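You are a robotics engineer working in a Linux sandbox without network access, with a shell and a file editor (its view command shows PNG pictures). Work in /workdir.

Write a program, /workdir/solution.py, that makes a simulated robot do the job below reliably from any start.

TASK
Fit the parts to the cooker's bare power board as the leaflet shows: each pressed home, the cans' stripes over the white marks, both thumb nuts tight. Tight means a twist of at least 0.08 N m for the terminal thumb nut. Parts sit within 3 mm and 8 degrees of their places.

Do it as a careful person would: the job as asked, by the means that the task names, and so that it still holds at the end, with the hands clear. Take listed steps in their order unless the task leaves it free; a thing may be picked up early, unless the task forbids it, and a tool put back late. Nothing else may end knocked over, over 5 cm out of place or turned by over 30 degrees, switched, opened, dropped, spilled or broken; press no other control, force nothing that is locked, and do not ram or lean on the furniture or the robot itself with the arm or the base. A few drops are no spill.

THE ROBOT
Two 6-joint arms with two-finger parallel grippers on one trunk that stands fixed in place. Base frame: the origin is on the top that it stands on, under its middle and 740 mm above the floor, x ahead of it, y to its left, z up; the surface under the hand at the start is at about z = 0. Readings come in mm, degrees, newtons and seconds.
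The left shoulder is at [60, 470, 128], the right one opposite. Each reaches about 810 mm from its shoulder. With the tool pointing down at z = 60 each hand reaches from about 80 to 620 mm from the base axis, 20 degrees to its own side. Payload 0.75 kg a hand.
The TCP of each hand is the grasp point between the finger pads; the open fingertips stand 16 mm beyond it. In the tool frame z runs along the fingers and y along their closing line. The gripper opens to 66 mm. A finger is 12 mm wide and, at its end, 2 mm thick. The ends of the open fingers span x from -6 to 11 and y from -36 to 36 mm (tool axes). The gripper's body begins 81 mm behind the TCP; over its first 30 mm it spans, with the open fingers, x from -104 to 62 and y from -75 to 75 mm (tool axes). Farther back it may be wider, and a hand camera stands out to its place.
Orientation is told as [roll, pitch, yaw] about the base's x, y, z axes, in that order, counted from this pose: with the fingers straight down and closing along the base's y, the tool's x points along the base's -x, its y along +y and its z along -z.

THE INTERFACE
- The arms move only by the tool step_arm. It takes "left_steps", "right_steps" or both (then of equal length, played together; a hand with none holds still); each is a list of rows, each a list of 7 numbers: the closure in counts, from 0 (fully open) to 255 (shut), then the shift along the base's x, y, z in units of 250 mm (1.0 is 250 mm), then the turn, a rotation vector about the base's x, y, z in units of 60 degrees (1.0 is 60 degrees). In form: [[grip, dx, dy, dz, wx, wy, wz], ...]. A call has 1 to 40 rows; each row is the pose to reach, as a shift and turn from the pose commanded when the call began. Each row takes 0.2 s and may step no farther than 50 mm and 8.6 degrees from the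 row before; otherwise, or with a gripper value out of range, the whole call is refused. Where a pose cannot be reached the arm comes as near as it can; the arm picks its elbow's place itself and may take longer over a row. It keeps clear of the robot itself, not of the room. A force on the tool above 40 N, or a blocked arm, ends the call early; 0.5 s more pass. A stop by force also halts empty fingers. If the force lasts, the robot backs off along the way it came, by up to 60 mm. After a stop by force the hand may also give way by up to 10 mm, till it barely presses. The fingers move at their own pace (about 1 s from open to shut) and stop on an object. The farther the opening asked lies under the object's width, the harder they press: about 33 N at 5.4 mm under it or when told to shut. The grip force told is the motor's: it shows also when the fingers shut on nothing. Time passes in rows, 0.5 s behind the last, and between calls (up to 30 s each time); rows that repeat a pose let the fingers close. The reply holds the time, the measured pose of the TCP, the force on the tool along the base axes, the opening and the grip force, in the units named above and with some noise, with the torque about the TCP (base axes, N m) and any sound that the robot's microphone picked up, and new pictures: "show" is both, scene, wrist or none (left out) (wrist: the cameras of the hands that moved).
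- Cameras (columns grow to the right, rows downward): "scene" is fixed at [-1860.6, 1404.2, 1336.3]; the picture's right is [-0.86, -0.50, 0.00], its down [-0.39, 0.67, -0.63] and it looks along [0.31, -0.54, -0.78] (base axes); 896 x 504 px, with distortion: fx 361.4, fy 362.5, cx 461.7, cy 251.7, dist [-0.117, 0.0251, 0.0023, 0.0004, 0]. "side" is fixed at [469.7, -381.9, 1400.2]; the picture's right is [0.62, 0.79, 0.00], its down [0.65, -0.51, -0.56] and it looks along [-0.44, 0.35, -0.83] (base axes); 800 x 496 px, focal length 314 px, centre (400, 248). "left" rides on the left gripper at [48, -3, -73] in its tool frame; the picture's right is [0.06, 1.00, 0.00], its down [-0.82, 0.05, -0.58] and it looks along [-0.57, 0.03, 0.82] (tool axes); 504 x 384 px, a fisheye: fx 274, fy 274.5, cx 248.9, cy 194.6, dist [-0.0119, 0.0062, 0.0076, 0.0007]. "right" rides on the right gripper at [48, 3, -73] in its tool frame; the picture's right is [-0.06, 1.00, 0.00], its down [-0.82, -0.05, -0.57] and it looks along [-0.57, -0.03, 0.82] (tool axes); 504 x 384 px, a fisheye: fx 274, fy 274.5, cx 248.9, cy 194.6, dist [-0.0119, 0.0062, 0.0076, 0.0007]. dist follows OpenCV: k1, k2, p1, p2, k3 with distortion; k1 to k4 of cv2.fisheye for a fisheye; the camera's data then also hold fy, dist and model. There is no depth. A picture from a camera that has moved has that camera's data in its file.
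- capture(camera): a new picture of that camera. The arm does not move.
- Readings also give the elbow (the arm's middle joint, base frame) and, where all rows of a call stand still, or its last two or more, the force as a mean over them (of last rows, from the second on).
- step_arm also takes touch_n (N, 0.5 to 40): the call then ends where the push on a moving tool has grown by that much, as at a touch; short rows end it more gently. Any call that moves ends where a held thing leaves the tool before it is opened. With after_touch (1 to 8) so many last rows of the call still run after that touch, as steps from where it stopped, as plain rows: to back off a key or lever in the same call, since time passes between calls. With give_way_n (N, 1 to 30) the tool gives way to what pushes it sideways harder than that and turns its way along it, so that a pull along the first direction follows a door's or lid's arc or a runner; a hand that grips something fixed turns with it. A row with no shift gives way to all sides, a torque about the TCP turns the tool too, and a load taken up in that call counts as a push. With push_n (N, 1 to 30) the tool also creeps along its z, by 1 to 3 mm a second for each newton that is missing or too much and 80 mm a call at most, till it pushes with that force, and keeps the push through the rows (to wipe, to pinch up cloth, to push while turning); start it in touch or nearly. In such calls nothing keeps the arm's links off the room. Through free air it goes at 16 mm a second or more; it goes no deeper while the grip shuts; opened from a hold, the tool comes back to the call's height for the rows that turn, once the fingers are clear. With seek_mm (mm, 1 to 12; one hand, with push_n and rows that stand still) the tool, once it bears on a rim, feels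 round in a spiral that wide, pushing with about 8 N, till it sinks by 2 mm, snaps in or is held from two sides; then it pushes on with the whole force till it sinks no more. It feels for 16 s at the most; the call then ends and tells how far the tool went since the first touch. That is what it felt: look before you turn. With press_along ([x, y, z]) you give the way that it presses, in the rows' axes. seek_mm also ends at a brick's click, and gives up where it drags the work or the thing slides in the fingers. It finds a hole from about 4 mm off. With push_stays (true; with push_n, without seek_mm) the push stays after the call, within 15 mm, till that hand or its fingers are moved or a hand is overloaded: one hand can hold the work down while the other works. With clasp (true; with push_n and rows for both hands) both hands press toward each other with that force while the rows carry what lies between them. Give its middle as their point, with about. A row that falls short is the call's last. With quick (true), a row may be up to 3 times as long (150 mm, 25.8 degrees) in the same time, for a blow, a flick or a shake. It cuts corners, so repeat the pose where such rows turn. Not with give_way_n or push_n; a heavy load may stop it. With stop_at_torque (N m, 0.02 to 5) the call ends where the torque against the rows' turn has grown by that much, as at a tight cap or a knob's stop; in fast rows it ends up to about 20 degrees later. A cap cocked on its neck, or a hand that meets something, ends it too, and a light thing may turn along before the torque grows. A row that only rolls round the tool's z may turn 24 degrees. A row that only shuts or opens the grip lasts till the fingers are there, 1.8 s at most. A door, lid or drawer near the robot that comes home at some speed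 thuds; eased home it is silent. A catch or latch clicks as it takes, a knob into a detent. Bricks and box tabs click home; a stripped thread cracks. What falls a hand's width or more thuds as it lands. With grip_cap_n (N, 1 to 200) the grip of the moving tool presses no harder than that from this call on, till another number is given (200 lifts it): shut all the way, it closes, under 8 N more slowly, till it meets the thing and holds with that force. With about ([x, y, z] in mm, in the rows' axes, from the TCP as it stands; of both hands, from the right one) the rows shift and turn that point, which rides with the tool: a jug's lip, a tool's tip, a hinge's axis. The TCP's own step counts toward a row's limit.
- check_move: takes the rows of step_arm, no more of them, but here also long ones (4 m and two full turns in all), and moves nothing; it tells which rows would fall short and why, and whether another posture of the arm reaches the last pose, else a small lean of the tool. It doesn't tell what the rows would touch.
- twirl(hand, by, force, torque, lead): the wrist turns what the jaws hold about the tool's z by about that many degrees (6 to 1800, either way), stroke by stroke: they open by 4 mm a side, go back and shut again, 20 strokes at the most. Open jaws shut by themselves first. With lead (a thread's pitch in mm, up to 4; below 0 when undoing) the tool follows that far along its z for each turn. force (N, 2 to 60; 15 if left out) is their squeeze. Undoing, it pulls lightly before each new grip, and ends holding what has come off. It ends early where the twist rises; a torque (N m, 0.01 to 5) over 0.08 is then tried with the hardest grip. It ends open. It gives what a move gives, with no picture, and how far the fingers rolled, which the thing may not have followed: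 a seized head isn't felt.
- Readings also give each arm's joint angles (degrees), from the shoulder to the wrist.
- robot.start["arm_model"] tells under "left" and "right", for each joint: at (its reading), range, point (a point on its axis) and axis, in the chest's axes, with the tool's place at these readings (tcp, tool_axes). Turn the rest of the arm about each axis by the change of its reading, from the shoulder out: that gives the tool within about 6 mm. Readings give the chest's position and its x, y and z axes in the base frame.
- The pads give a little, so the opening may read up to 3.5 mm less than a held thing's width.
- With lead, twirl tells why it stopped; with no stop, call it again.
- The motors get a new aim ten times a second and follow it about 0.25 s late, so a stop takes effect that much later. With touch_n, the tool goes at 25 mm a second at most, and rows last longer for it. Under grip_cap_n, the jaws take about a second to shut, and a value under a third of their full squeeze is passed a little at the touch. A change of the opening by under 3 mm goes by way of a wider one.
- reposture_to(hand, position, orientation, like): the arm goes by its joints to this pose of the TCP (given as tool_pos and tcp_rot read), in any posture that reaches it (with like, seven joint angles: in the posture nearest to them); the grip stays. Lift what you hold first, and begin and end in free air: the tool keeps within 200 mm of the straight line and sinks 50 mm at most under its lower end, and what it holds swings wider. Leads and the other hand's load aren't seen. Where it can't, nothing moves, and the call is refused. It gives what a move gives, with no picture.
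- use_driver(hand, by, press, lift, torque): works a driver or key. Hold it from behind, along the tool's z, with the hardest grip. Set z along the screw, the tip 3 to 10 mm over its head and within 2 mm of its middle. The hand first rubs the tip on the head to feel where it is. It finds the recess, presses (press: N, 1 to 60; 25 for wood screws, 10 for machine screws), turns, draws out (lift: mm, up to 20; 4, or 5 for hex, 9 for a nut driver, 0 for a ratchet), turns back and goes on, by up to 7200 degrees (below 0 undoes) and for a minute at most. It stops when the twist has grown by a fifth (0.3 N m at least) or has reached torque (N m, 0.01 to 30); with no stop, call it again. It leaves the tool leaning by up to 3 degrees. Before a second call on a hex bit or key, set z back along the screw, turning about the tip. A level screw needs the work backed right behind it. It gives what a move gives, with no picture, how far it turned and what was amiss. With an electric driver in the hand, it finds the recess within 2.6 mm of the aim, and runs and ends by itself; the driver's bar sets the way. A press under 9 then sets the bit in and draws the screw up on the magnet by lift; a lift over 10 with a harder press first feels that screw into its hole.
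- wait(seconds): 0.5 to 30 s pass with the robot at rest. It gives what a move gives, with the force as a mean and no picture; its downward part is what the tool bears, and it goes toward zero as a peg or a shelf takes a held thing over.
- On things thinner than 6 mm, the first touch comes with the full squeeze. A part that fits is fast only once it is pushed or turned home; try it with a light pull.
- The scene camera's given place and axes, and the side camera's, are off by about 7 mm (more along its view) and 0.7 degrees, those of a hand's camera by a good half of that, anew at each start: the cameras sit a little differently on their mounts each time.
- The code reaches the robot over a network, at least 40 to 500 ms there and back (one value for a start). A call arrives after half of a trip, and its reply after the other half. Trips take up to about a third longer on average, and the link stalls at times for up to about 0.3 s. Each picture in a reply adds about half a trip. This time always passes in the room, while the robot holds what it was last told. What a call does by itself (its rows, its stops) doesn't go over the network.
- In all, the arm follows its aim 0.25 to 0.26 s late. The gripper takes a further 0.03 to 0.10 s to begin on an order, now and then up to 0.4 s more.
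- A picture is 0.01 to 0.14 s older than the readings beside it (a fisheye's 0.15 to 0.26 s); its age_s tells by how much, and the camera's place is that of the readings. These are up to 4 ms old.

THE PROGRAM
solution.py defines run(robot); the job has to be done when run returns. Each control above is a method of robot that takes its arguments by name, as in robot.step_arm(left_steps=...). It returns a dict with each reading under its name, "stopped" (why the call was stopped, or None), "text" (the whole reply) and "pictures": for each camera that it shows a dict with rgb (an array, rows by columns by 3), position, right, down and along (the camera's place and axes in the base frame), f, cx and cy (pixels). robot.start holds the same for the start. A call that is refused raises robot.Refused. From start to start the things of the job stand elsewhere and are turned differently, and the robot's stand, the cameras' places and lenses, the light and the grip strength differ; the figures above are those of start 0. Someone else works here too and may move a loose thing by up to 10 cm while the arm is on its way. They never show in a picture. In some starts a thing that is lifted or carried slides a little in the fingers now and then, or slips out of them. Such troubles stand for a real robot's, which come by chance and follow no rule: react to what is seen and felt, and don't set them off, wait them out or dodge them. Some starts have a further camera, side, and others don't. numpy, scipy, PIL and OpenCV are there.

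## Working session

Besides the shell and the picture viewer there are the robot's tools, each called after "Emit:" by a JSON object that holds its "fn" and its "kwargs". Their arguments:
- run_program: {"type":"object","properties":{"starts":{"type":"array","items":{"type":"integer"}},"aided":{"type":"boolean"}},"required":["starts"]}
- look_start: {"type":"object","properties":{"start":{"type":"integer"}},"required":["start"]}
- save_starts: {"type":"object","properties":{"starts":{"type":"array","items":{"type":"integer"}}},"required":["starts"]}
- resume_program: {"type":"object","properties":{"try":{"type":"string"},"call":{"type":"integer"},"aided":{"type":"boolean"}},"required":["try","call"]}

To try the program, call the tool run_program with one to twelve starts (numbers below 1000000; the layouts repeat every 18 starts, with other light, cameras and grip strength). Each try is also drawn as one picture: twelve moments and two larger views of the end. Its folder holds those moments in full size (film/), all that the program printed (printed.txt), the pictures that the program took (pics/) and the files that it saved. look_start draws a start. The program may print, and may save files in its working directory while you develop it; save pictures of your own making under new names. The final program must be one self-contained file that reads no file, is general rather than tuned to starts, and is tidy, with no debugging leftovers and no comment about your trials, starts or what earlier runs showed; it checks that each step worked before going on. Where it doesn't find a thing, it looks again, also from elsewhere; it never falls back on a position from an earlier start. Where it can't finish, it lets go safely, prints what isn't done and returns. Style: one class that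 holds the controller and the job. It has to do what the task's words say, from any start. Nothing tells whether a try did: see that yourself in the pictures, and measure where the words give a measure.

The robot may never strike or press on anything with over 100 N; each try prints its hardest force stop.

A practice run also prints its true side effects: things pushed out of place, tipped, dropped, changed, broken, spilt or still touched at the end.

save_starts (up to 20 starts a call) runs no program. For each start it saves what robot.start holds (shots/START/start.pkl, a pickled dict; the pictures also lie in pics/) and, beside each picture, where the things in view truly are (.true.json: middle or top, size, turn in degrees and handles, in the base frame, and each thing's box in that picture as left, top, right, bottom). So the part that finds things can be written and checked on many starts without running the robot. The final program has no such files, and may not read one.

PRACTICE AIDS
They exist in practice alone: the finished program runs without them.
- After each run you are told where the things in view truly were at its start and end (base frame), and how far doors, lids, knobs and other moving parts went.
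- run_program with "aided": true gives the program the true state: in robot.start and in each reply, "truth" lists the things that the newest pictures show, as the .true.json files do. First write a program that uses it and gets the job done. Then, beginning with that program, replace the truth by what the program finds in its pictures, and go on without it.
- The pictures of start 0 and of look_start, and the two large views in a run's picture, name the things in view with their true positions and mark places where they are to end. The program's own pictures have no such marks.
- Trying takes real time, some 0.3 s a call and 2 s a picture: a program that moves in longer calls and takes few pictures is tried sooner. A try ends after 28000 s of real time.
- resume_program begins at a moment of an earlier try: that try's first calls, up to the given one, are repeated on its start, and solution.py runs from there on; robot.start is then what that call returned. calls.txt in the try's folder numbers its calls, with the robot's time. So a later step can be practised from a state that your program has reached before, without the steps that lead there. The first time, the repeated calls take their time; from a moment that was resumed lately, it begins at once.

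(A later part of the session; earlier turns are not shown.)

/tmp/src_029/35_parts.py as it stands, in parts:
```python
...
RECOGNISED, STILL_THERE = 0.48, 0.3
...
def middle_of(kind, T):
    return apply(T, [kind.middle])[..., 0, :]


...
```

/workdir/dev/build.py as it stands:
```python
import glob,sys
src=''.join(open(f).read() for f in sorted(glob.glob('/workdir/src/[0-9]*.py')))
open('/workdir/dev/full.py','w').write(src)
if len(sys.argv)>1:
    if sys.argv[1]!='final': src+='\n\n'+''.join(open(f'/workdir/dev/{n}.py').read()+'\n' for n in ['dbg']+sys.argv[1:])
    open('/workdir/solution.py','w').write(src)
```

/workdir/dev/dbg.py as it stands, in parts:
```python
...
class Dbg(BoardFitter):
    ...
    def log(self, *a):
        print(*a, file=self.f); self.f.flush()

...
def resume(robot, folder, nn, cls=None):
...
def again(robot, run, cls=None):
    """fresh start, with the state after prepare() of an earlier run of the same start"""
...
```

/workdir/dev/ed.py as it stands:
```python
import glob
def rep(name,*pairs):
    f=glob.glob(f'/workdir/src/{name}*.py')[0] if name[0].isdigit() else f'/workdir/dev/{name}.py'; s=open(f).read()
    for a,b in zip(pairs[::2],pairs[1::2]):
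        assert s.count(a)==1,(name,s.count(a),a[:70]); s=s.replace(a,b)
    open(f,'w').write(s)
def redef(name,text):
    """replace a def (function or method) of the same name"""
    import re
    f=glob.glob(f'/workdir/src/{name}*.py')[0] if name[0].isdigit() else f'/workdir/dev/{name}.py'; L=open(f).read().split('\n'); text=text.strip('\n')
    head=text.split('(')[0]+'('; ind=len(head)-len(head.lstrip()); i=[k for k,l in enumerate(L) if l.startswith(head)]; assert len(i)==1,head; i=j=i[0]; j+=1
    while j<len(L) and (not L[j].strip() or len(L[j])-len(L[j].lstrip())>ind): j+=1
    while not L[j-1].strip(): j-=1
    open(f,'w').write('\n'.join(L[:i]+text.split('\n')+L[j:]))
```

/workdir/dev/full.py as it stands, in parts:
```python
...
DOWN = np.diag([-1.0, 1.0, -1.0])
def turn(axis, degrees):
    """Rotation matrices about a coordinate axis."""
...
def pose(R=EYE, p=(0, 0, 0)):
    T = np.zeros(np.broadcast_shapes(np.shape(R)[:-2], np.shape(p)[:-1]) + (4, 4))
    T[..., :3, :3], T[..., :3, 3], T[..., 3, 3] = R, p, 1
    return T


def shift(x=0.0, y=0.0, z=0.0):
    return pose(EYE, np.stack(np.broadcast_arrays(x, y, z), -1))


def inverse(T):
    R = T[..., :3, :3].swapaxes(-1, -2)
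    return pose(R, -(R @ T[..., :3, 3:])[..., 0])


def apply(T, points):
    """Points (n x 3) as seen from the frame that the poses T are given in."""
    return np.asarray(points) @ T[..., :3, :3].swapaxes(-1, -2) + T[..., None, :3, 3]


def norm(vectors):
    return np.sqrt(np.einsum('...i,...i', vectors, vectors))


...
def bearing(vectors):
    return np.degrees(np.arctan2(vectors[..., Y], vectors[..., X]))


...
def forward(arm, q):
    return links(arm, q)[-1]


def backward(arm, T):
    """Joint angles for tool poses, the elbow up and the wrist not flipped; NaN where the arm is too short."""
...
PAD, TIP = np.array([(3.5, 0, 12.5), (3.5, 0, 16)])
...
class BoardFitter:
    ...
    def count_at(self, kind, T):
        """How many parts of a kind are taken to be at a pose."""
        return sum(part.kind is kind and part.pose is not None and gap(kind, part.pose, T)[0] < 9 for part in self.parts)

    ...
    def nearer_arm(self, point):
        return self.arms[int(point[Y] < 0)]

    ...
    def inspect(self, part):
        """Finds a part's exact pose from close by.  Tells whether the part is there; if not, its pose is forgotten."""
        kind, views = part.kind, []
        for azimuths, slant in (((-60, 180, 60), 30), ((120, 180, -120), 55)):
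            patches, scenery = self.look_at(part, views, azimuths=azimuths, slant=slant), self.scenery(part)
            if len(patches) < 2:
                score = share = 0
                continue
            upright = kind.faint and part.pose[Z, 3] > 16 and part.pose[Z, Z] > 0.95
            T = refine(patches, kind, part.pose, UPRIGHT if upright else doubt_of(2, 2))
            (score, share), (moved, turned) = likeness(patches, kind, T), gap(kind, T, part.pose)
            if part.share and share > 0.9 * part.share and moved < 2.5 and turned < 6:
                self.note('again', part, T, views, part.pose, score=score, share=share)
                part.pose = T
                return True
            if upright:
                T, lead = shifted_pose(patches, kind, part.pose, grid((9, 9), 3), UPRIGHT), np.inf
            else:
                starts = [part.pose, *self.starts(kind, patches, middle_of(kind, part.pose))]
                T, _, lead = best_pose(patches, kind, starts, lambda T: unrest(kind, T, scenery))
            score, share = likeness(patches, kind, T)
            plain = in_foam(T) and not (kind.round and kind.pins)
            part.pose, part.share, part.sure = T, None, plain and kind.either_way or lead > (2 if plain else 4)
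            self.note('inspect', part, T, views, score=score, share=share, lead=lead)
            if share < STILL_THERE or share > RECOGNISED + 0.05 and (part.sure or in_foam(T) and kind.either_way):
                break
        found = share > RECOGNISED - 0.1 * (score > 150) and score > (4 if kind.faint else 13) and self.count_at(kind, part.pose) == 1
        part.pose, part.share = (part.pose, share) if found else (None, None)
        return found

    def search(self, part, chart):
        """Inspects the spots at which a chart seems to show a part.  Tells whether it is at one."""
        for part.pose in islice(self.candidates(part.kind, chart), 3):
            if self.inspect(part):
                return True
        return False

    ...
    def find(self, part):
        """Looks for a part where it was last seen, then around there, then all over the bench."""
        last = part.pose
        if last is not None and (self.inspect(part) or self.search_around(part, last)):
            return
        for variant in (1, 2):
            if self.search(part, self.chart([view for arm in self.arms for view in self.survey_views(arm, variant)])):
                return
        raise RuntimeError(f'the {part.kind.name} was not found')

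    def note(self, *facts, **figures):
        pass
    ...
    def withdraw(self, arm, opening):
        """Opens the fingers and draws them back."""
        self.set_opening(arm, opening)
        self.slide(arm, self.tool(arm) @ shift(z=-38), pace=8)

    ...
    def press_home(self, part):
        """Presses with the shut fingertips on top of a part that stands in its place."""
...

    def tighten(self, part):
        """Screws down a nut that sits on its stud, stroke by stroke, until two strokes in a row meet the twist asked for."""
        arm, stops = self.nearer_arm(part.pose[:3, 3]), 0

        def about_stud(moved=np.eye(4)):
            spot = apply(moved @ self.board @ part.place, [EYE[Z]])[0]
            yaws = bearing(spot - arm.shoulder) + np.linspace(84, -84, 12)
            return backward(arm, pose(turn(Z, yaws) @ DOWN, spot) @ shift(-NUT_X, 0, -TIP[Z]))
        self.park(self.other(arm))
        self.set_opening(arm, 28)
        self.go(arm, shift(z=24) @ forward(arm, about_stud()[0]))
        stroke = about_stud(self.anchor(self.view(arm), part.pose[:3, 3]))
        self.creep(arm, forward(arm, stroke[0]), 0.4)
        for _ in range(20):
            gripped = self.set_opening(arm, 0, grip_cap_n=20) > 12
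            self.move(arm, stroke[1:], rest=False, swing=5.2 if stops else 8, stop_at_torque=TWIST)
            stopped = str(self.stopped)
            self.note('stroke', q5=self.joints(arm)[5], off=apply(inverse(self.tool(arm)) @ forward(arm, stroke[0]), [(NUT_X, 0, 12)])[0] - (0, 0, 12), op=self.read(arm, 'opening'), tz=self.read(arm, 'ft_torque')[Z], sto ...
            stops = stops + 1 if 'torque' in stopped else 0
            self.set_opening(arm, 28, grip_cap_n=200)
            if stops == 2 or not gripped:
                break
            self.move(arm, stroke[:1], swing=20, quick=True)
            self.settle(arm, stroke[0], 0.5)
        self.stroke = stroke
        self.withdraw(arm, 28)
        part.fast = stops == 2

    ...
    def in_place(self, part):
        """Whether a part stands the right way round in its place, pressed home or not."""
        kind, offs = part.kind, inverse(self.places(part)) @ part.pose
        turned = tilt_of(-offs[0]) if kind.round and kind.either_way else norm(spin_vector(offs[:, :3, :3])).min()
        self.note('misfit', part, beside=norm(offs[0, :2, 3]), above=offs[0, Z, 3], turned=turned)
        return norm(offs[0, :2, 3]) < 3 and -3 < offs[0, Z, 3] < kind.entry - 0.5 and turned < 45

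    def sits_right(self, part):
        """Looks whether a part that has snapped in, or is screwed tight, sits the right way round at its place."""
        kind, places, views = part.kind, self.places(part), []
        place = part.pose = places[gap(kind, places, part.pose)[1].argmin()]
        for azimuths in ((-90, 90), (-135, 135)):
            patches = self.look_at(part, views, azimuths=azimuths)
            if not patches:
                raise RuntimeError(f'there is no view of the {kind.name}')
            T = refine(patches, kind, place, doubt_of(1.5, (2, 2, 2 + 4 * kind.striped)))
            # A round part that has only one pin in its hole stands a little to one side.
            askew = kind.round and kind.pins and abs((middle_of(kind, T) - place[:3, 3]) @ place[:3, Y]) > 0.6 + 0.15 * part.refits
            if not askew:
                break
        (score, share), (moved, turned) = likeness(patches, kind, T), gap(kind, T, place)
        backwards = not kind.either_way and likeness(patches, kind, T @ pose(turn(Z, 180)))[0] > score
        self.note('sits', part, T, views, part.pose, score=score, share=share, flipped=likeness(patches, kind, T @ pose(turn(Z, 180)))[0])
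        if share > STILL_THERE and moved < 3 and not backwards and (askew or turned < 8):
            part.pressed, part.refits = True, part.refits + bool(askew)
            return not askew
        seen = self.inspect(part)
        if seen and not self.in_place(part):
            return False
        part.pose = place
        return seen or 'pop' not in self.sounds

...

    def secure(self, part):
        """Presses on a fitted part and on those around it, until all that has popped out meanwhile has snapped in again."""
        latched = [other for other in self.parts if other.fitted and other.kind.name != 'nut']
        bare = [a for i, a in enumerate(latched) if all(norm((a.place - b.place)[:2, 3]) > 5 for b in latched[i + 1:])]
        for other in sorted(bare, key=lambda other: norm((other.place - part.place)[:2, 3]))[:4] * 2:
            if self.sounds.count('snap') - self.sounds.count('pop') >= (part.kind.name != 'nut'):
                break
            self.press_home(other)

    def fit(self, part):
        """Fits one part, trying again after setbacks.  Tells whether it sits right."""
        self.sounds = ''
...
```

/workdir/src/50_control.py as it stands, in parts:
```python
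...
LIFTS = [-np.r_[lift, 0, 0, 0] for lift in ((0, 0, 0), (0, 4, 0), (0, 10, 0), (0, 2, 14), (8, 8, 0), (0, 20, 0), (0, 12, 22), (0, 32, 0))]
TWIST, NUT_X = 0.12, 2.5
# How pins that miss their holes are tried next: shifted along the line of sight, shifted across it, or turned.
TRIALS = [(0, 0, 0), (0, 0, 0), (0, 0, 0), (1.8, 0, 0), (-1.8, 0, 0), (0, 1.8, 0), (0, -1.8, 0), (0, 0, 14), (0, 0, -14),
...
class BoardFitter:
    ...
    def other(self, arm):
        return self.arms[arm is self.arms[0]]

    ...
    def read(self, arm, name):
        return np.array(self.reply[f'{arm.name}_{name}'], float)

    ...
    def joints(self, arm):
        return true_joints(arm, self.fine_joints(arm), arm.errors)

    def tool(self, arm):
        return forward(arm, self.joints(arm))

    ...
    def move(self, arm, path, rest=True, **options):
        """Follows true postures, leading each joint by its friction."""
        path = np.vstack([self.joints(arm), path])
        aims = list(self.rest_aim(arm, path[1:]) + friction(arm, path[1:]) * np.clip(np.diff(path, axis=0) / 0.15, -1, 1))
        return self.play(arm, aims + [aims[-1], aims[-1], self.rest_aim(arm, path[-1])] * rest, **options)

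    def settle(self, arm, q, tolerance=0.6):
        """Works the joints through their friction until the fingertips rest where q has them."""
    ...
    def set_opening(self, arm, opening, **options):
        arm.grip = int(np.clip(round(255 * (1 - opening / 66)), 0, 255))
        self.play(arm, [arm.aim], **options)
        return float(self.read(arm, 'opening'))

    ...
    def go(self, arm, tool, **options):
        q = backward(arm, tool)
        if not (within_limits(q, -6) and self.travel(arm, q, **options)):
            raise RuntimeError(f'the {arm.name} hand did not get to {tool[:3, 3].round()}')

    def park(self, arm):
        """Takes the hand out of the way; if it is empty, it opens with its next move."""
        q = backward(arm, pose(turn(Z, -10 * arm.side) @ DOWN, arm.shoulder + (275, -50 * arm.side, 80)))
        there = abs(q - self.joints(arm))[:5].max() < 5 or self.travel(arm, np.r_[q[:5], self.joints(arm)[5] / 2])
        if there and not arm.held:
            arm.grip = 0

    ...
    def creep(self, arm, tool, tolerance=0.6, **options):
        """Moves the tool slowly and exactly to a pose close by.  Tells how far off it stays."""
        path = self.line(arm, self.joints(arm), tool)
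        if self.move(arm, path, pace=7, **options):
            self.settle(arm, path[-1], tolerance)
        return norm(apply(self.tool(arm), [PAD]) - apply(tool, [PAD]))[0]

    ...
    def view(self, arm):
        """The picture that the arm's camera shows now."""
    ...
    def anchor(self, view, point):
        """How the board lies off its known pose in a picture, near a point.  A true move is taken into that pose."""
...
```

```bash
cd /workdir/dev; cat > e_.py <<'E'
from ed import *
redef('60','''    def tighten(self, part):
        """Screws down a nut that sits on its stud, stroke by stroke, until three strokes in a row meet the twist asked for."""
        arm, stops = self.nearer_arm(part.pose[:3, 3]), 0

        def about_stud(moved=np.eye(4)):
            spot = apply(moved @ self.board @ part.place, [(0, 0, 4.2)])[0]
            yaws = bearing(spot - arm.shoulder) + np.linspace(84, -84, 12)
            return backward(arm, pose(turn(Z, yaws) @ DOWN, spot) @ shift(-2.5, 0, -TIP[Z]))
        self.park(self.other(arm))
        self.set_opening(arm, 28)
        self.go(arm, shift(z=24) @ forward(arm, about_stud()[0]))
        stroke = about_stud(self.anchor(self.view(arm), part.pose[:3, 3]))
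        self.creep(arm, forward(arm, stroke[0]), 0.4)
        for _ in range(22):
            gripped = self.set_opening(arm, 0, grip_cap_n=28 if stops else 20) > 12
            self.move(arm, stroke[1:], rest=False, swing=5.2 if stops else 8, stop_at_torque=TWIST)
            stops = stops + 1 if gripped and 'torque' in str(self.stopped) else 0
            self.note('stroke', q5=self.joints(arm)[5], off=apply(inverse(self.tool(arm)) @ forward(arm, stroke[0]), [(2.5, 0, 12)])[0] - (0, 0, 12), op=self.read(arm, 'opening'), tz=self.read(arm, 'ft_torque')[Z], stops=stops)
            self.set_opening(arm, 28, grip_cap_n=200)
            if stops == 3 or not gripped:
                break
            self.move(arm, stroke[:1], swing=20, quick=True)
            self.settle(arm, stroke[0])
        self.withdraw(arm, 28)
        part.fast = stops == 3
''')
rep('50','TWIST, NUT_X = 0.12, 2.5\n','TWIST = 0.13\n')
rep('70','''            # A round part that has only one pin in its hole stands a little to one side.
            askew = kind.round and kind.pins and abs((middle_of(kind, T) - place[:3, 3]) @ place[:3, Y]) > 0.6 + 0.15 * part.refits
            if not askew:
''','''            # A round part that has only one pin in its hole stands a little to one side; a nut that is not home stands high.
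            off = (middle_of(kind, T) - middle_of(kind, place)) @ place[:3, :3]
            amiss = off[Z] > 0.6 + part.refits if kind.name == 'nut' else kind.round and kind.pins and abs(off[Y]) > 0.6 + 0.15 * part.refits
            if not amiss:
''',
'''not backwards and (askew or turned < 8):
            part.pressed, part.refits = True, part.refits + bool(askew)
            return not askew
''','''not backwards and (amiss or turned < 8):
            part.pressed, part.refits = kind.name != 'nut', part.refits + bool(amiss)
            return not amiss
''')
redef('70','''    def secure(self, part):
        """Presses on a fitted part and on those around it, until all that has popped out meanwhile has snapped in again."""
        latched = [other for other in self.parts if other.fitted and other.kind.name != 'nut']
        bare = [a for i, a in enumerate(latched) if all(norm((a.place - b.place)[:2, 3]) > 5 for b in latched[i + 1:])]
        suspects = sorted(bare, key=lambda other: norm((other.place - part.place)[:2, 3]))[:4] * 2
        while self.sounds.count('snap') - self.sounds.count('pop') < (part.kind.name != 'nut'):
            if not suspects:
                print(f'A part near the {part.kind.name} was heard to come loose and may not be home.')
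                break
            self.press_home(suspects.pop(0))
''')
rep('55','''        found = share > RECOGNISED - 0.1 * (score > 150) and score > (4 if kind.faint else 13) and self.count_at(kind, part.pose) == 1
''','''        stands_out = score > (4 if kind.faint else 13) or share > RECOGNISED + 0.05 and self.in_place(part)
        found = stands_out and share > RECOGNISED - 0.1 * (score > 150) and self.count_at(kind, part.pose) == 1
''','''        raise RuntimeError(f'the {part.kind.name} was not found')''','''        part.pose = last
        raise RuntimeError(f'the {part.kind.name} was not found')''')
E
python3 e_.py; grep -n "RECOGNISED =\|RECOGNISED,\|STILL_THERE" ../src/35_parts.py; python3 - <<'E'
import glob,re,collections
# all 'sits' offsets: worst per kind
D=collections.defaultdict(list)
for f in glob.glob('/workdir/runs/02[89]_start*/log.txt'):
    tag=None; s=f.split('start')[1].split('/')[0]; L=open(f).read().split('\n')
    for l in L:
        if '====' in l: tag=l.split('==== ')[1].split('  ')[0]
        m=re.search(r'^n(\d+).* sits d\[(.*?)\] r\[(.*?)\].*score=(\S+) share=(\S+) flipped=(\S+)',l)
        if m:
            d=[float(x) for x in m[2].split()]; r=[float(x) for x in m[3].split()]
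            if max(map(abs,d))>1.0 or max(map(abs,r))>4 or 'can' in tag and float(m[6])>.8*float(m[4]): print(s,tag,l[:130])
E
```

```text
5:RECOGNISED, STILL_THERE = 0.48, 0.3
90 buzzer n398 #952 sits d[1.4 -0.0 0.1] r[-0.4 2.1 0.0] score=32.38 share=0.87 flipped=32.38
96 buzzer n328 #715 sits d[-0.6 1.1 -0.3] r[-0.1 1.1 0.0] score=44.81 share=0.80 flipped=44.81
87 buzzer n312 #708 sits d[-1.2 0.2 0.2] r[0.2 -1.5 0.0] TRUE[0.6 2.4 0.5] tilt 6 score=33.89 share=0.85 flipped=33.89
102 clip n132 #265 sits d[0.3 -0.1 1.1] r[-1.1 1.1 -0.4] score=39.72 share=0.70 flipped=39.71
102 fuse n299 #679 sits d[-0.1 -0.1 1.3] r[0.0 -0.7 0.4] score=15.84 share=0.84 flipped=15.84
102 black box n518 #1060 sits d[0.4 0.1 -0.6] r[4.7 -0.3 -0.0] score=125.10 share=0.70 flipped=125.18
97 clip n126 #279 sits d[0.1 -0.1 1.6] r[2.4 -0.5 1.0] score=23.31 share=0.62 flipped=23.31
95 transistor n79 #174 sits d[0.3 0.3 -1.2] r[0.9 -1.5 0.5] score=12.14 share=0.62 flipped=12.23
95 nut n236 #567 sits d[-0.5 -1.1 1.9] r[0.3 0.7 -1.0] score=-13.27 share=0.55 flipped=-13.27
95 nut n277 #667 sits d[-0.3 -0.0 2.8] r[-0.0 -0.6 -0.1] score=13.78 share=0.67 flipped=13.78
95 varistor n297 #699 sits d[1.2 -0.0 0.0] r[0.4 0.4 -0.5] score=47.30 share=0.72 flipped=47.31
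95 black box n556 #1190 sits d[1.2 -0.6 -0.8] r[-2.2 0.3 0.1] score=88.25 share=0.71 flipped=88.21
99 clip n112 #223 sits d[-0.1 -0.5 1.1] r[0.1 1.2 -0.4] score=25.95 share=0.58 flipped=25.93
99 varistor n292 #794 sits d[-1.1 0.0 -0.1] r[-0.6 -0.6 -0.1] score=51.58 share=0.82 flipped=51.58
92 blue can n347 #788 sits d[1.1 0.1 -0.5] r[0.1 -0.2 0.7] score=47.95 share=0.79 flipped=36.48
92 brown can n412 #926 sits d[-1.4 0.2 0.2] r[0.4 -3.0 0.1] score=67.70 share=0.76 flipped=47.12
85 buzzer n333 #729 sits d[-1.6 0.1 0.3] r[-0.4 -1.7 -0.0] TRUE[-0.8 1.5 -0.5] tilt 7 score=33.75 share=0.82 flipped=33.75
85 blue can n383 #835 sits d[-1.4 -0.2 0.0] r[0.3 -3.2 -2.1] TRUE[-0.6 1.4 -0.3] tilt 4 score=25.17 share=0.74 flipped=18.12
88 clip n130 #272 sits d[-0.1 -0.1 1.5] r[1.1 0.5 0.9] TRUE[5.6 2.9 -0.5] tilt 0 score=32.12 share=0.68 flipped=32.12
89 brown can n391 #829 sits d[-1.3 -0.0 0.2] r[0.7 -2.6 -0.4] TRUE[-1.2 3.5 0.3] tilt 3 score=66.59 share=0.78 flipped=45.23
100 clip n129 #271 sits d[-0.6 -1.4 1.3] r[-5.2 2.9 -0.6] score=32.08 share=0.64 flipped=32.07
```

```bash
cd /workdir/dev; cat > e8.py <<'E'
def run(robot):
    F, i = resume(robot, '028_start85', 333); part = F.parts[i]
    for a in F.arms: a.adrift = False
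    for k in range(2):
        F.press_home(part); F.sits_right(part)
E
python3 build.py e8
```

```text
(no output)
```

Emit:
{"fn": "resume_program", "kwargs": {"try": "028_start85", "call": 729, "aided": true}}

```text
start 85: the program ran to its end; ended at 1859 s after 30 calls; force stops 0; side effects: none; picture: runs/031_start85/film.png
truly, at the start (base frame, mm): power transistor middle [128.0, -300.0, 29.0], turned -90.0 degrees; bridge rectifier middle [238.0, -240.0, 29.0], turned -90.0 degrees; finned heat sink middle [132.0, 280.0, 16.0], turned 39.0 degrees; black box capacitor middle [22.0, -296.0, 18.0], turned -3.0 degrees; blue box capacitor middle [324.0, 247.0, 14.0], turned 132.0 degrees; ring choke middle [382.0, -247.0, 7.0], turned -37.0 degrees; yellow box capacitor middle [402.0, -53.0, 7.0], turned -85.0 degrees; disc varistor middle [183.0, 175.0, 27.0], turned -90.0 degrees; brown can capacitor middle [337.0, -137.0, 20.0], turned -73.0 degrees; small transformer middle [225.0, 253.0, 12.0], turned -52.0 degrees; blue can capacitor middle [27.0, 205.0, 6.0], turned -111.0 degrees; blue can capacitor middle [321.0, -418.0, 6.0], turned -99.0 degrees; round buzzer middle [279.0, 212.0, 21.0], turned 159.0 degrees; spring clip middle [94.0, -85.0, 26.0], turned -90.0 degrees; spring clip middle [94.0, -135.0, 26.0], turned -90.0 degrees; terminal thumb nut middle [235.0, 135.0, 27.0], turned -111.0 degrees
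truly, at the end (base frame, mm): power transistor middle [242.0, -73.0, 50.0], turned 90.0 degrees; bridge rectifier middle [242.0, -113.0, 50.0], turned -90.0 degrees; finned heat sink middle [260.0, -95.0, 51.0], turned -90.0 degrees; black box capacitor middle [22.0, -296.0, 18.0], turned -3.0 degrees; blue box capacitor middle [324.0, 247.0, 14.0], turned 132.0 degrees; ring choke middle [382.0, -247.0, 7.0], turned -37.0 degrees; yellow box capacitor middle [402.0, -53.0, 7.0], turned -85.0 degrees; disc varistor middle [161.0, -37.0, 48.0], turned -90.0 degrees; brown can capacitor middle [337.0, -137.0, 20.0], turned -73.0 degrees; small transformer middle [199.0, -71.0, 47.0], turned -90.0 degrees; blue can capacitor middle [27.0, 205.0, 6.0], turned -111.0 degrees; blue can capacitor middle [321.0, -418.0, 6.0], turned -99.0 degrees; round buzzer middle [201.0, -108.0, 43.0], turned 90.0 degrees; spring clip middle [243.0, -113.0, 60.0], turned 90.0 degrees; spring clip middle [243.0, -73.0, 60.0], turned 90.0 degrees; terminal thumb nut middle [169.0, -152.0, 62.0], turned 140.0 degrees
```

```bash
cd /workdir/dev; d=$(ls -d ../runs/031*); echo $d; grep -v "^  #\|^  view\|anchor" $d/log.txt | cut -c1-150; ./S 28:85 buzzer 1 "push|sits|hover" | cut -c1-150;  ./S 28:87 buzzer 1 "push|sits|hover" | cut -c1-150
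```

```text
../runs/031_start85
n1 #735 push  force=-1 off=[0.2 0.2 0.9] sounds= F=[-2.2 -6.7 2.3]
n2 #736 push  force=5 off=[0.1 -0.1 0.4] sounds= F=[-2.7 -4.6 8.7]
n3 #737 push  force=10 off=[-0.1 -0.6 -0.2] sounds= F=[-1.5 -7.2 12.3]
n4 #738 push  force=14 off=[-0.1 -1.0 -0.5] sounds= F=[-0.3 -1.0 17.0]
n5 #739 push  force=18 off=[-0.0 -1.0 -0.6] sounds= F=[-1.4 -3.2 18.9]
n6 #740 push  force=22 off=[-0.0 -1.0 -0.6] sounds= F=[-3.2 -5.8 21.6]
n7 #742 pressed home buzzer  name=buzzer height=-0.56 sounds=
n10 #744 sits buzzer d[-0.7 -0.0 -0.3] r[0.4 0.8 0.0] TRUE[-0.7 1.3 -0.8] tilt 0 score=34.47 share=0.84 flipped=34.46
n11 #750 push  force=-1 off=[0.0 0.2 -0.2] sounds= F=[-2.1 -6.0 2.2]
n12 #751 push  force=5 off=[-0.0 0.2 -0.3] sounds= F=[-3.1 -6.0 7.6]
n13 #752 push  force=10 off=[-0.0 0.2 -0.3] sounds= F=[-1.0 -3.0 12.1]
n14 #753 push  force=14 off=[-0.0 0.3 -0.5] sounds= F=[-2.6 -5.6 12.9]
n15 #754 push  force=18 off=[-0.1 0.3 -0.5] sounds= F=[-0.2 -0.7 19.5]
n16 #755 push  force=22 off=[-0.1 0.3 -0.6] sounds= F=[-1.1 2.9 24.7]
n17 #757 pressed home buzzer  name=buzzer height=-0.59 sounds=
n20 #759 sits buzzer d[-0.8 -0.0 -0.3] r[0.4 0.8 0.0] TRUE[-0.7 1.3 -0.9] tilt 0 score=40.96 share=0.85 flipped=40.95
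n333 sits d[-1.6 0.1 0.3] r[0 -2 0] T[-1 2 0] tilt 7 sc=33 sh=0.82 flipped=33.75
n312 sits d[-1.2 0.2 0.2] r[0 -2 0] T[1 2 0] tilt 6 sc=33 sh=0.85 flipped=33.89
```

```bash
cd /workdir/src; wc -l *.py; cat 70_job.py
```

```text
    16 00_head.py
   180 10_geometry.py
   162 20_kit.py
   109 25_hand.py
   146 30_board.py
   312 35_parts.py
   124 40_grasps.py
   425 50_control.py
   144 55_search.py
   108 58_plan.py
   330 60_handling.py
   146 70_job.py
  2202 total

    # ---- the job

    def bring(self, part):
        """Picks a part up, passes it on as often as needed and puts it in."""
        if not part.holder:
            part.stuck |= self.wedged(part)
            grasps = grasps_of(part.kind)
            chain = self.plan(part, [(arm, cheapest(grasps, self.pick_costs(arm, part, grasps), 400)) for arm in self.arms])
            self.note('chain', part, chain=chain)
            if (not chain or part.failures and self.cramped(part, chain.grasps[0])) and self.nudge(part):
                return
            if not chain:
                raise RuntimeError(f'no grasp reaches the {part.kind.name}')
            self.pick(chain.arms[0], part, chain.grasps[0])
        for _ in range(16):
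            chain = self.plan(part, [(part.holder, self.hold_of(part))])
            self.note('chain', part, chain=chain)
            if chain and len(chain.arms) > 1:
                self.hand_over(part, chain.grasps[1])
            elif part.slid or not part.sure:
                self.show(part)
            elif not chain:
                break
            elif self.insert(part):
                return
        self.set_down(part.holder)

    def in_place(self, part):
        """Whether a part stands the right way round in its place, pressed home or not."""
        kind, offs = part.kind, inverse(self.places(part)) @ part.pose
        turned = tilt_of(-offs[0]) if kind.round and kind.either_way else norm(spin_vector(offs[:, :3, :3])).min()
        self.note('misfit', part, beside=norm(offs[0, :2, 3]), above=offs[0, Z, 3], turned=turned)
        return norm(offs[0, :2, 3]) < 3 and -3 < offs[0, Z, 3] < kind.entry - 0.5 and turned < 45

    def sits_right(self, part):
        """Looks whether a part that has snapped in, or is screwed tight, sits the right way round at its place."""
        kind, places, views = part.kind, self.places(part), []
        place = part.pose = places[gap(kind, places, part.pose)[1].argmin()]
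        for azimuths in ((-90, 90), (-135, 135)):
            patches = self.look_at(part, views, azimuths=azimuths)
            if not patches:
                raise RuntimeError(f'there is no view of the {kind.name}')
            T = refine(patches, kind, place, doubt_of(1.5, (2, 2, 2 + 4 * kind.striped)))
            # A round part that has only one pin in its hole stands a little to one side; a nut that is not home stands high.
            off = (middle_of(kind, T) - middle_of(kind, place)) @ place[:3, :3]
            amiss = off[Z] > 0.6 + part.refits if kind.name == 'nut' else kind.round and kind.pins and abs(off[Y]) > 0.6 + 0.15 * part.refits
            if not amiss:
                break
        (score, share), (moved, turned) = likeness(patches, kind, T), gap(kind, T, place)
        backwards = not kind.either_way and likeness(patches, kind, T @ pose(turn(Z, 180)))[0] > score
        self.note('sits', part, T, views, part.pose, score=score, share=share, flipped=likeness(patches, kind, T @ pose(turn(Z, 180)))[0])
        if share > STILL_THERE and moved < 3 and not backwards and (amiss or turned < 8):
            part.pressed, part.refits = kind.name != 'nut', part.refits + bool(amiss)
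            return not amiss
        seen = self.inspect(part)
        if seen and not self.in_place(part):
            return False
        part.pose = place
        return seen or 'pop' not in self.sounds

    def advance(self, part):
        """Takes the next step with a part."""
        if part.fast:
            part.fast = part.fitted = self.sits_right(part)
            return
        if not part.holder:
            self.find(part)
        if part.holder or part.pressed or not self.in_place(part):
            self.bring(part)
        elif part.kind.name == 'nut':
            self.tighten(part)
        else:
            self.press_home(part)

    def secure(self, part):
        """Presses on a fitted part and on those around it, until all that has popped out meanwhile has snapped in again."""
        latched = [other for other in self.parts if other.fitted and other.kind.name != 'nut']
        bare = [a for i, a in enumerate(latched) if all(norm((a.place - b.place)[:2, 3]) > 5 for b in latched[i + 1:])]
        suspects = sorted(bare, key=lambda other: norm((other.place - part.place)[:2, 3]))[:4] * 2
        while self.sounds.count('snap') - self.sounds.count('pop') < (part.kind.name != 'nut'):
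            if not suspects:
                print(f'A part near the {part.kind.name} was heard to come loose and may not be home.')
                break
            self.press_home(suspects.pop(0))

    def fit(self, part):
        """Fits one part, trying again after setbacks.  Tells whether it sits right."""
        self.sounds = ''
        for _ in range(16):
            step = self.secure if part.fitted else self.advance
            if not self.attempt(step, part):
                self.attempt(self.back_off)
            elif step == self.secure:
                break
        return part.fitted

    def attempt(self, step, *arguments):
        """Takes a step.  Tells whether it went through without a setback."""
        try:
            step(*arguments)
        except Exception as setback:
            print(f'Setback: {setback}.')
            self.note('TROUBLE', why=str(setback))
            return False
        return True

    def back_off(self):
        """Draws the hands back from whatever they are close to, and takes them out of the way."""
        for arm in self.arms:
            shape, blocks, tool = self.shape(arm), self.obstacles(arm), self.tool(arm)
            tools = np.array([tool, tool @ shift(z=-35), shift(z=35) @ tool])
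            best = np.minimum(clearance(tools, shape, blocks), 12).argmax()
            if best:
                self.slide(arm, tools[best], pace=10)
        for arm in sorted(self.arms, key=lambda arm: bool(arm.held)):
            self.park(arm)

    def prepare(self):
        """Learns where the arms, the board and the parts are."""
        for arm in self.arms:
            self.calibrate(arm)
        self.ink = learn_ink(self.sightings)
        self.take_stock([view for arm in self.arms[::-1] for view in self.survey_views(arm)])

    def finish(self, arm):
        """Lays down what the arm still holds and takes it out of the way."""
        if arm.held:
            self.set_down(arm)
        self.park(arm)

    def run(self):
        for arm in self.arms:
            self.resync(arm, self.fine_joints(arm))
        if any(self.attempt(self.prepare) for _ in range(3)):
            for part in self.parts:
                if not self.fit(part):
                    break
        for arm in self.arms:
            self.attempt(self.finish, arm)
        missing = [part.kind.name for part in self.parts if not part.fitted]
        print(f'Not fitted: {", ".join(missing)}.' if missing else 'All parts are fitted.')


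def run(robot):
    BoardFitter(robot).run()
```

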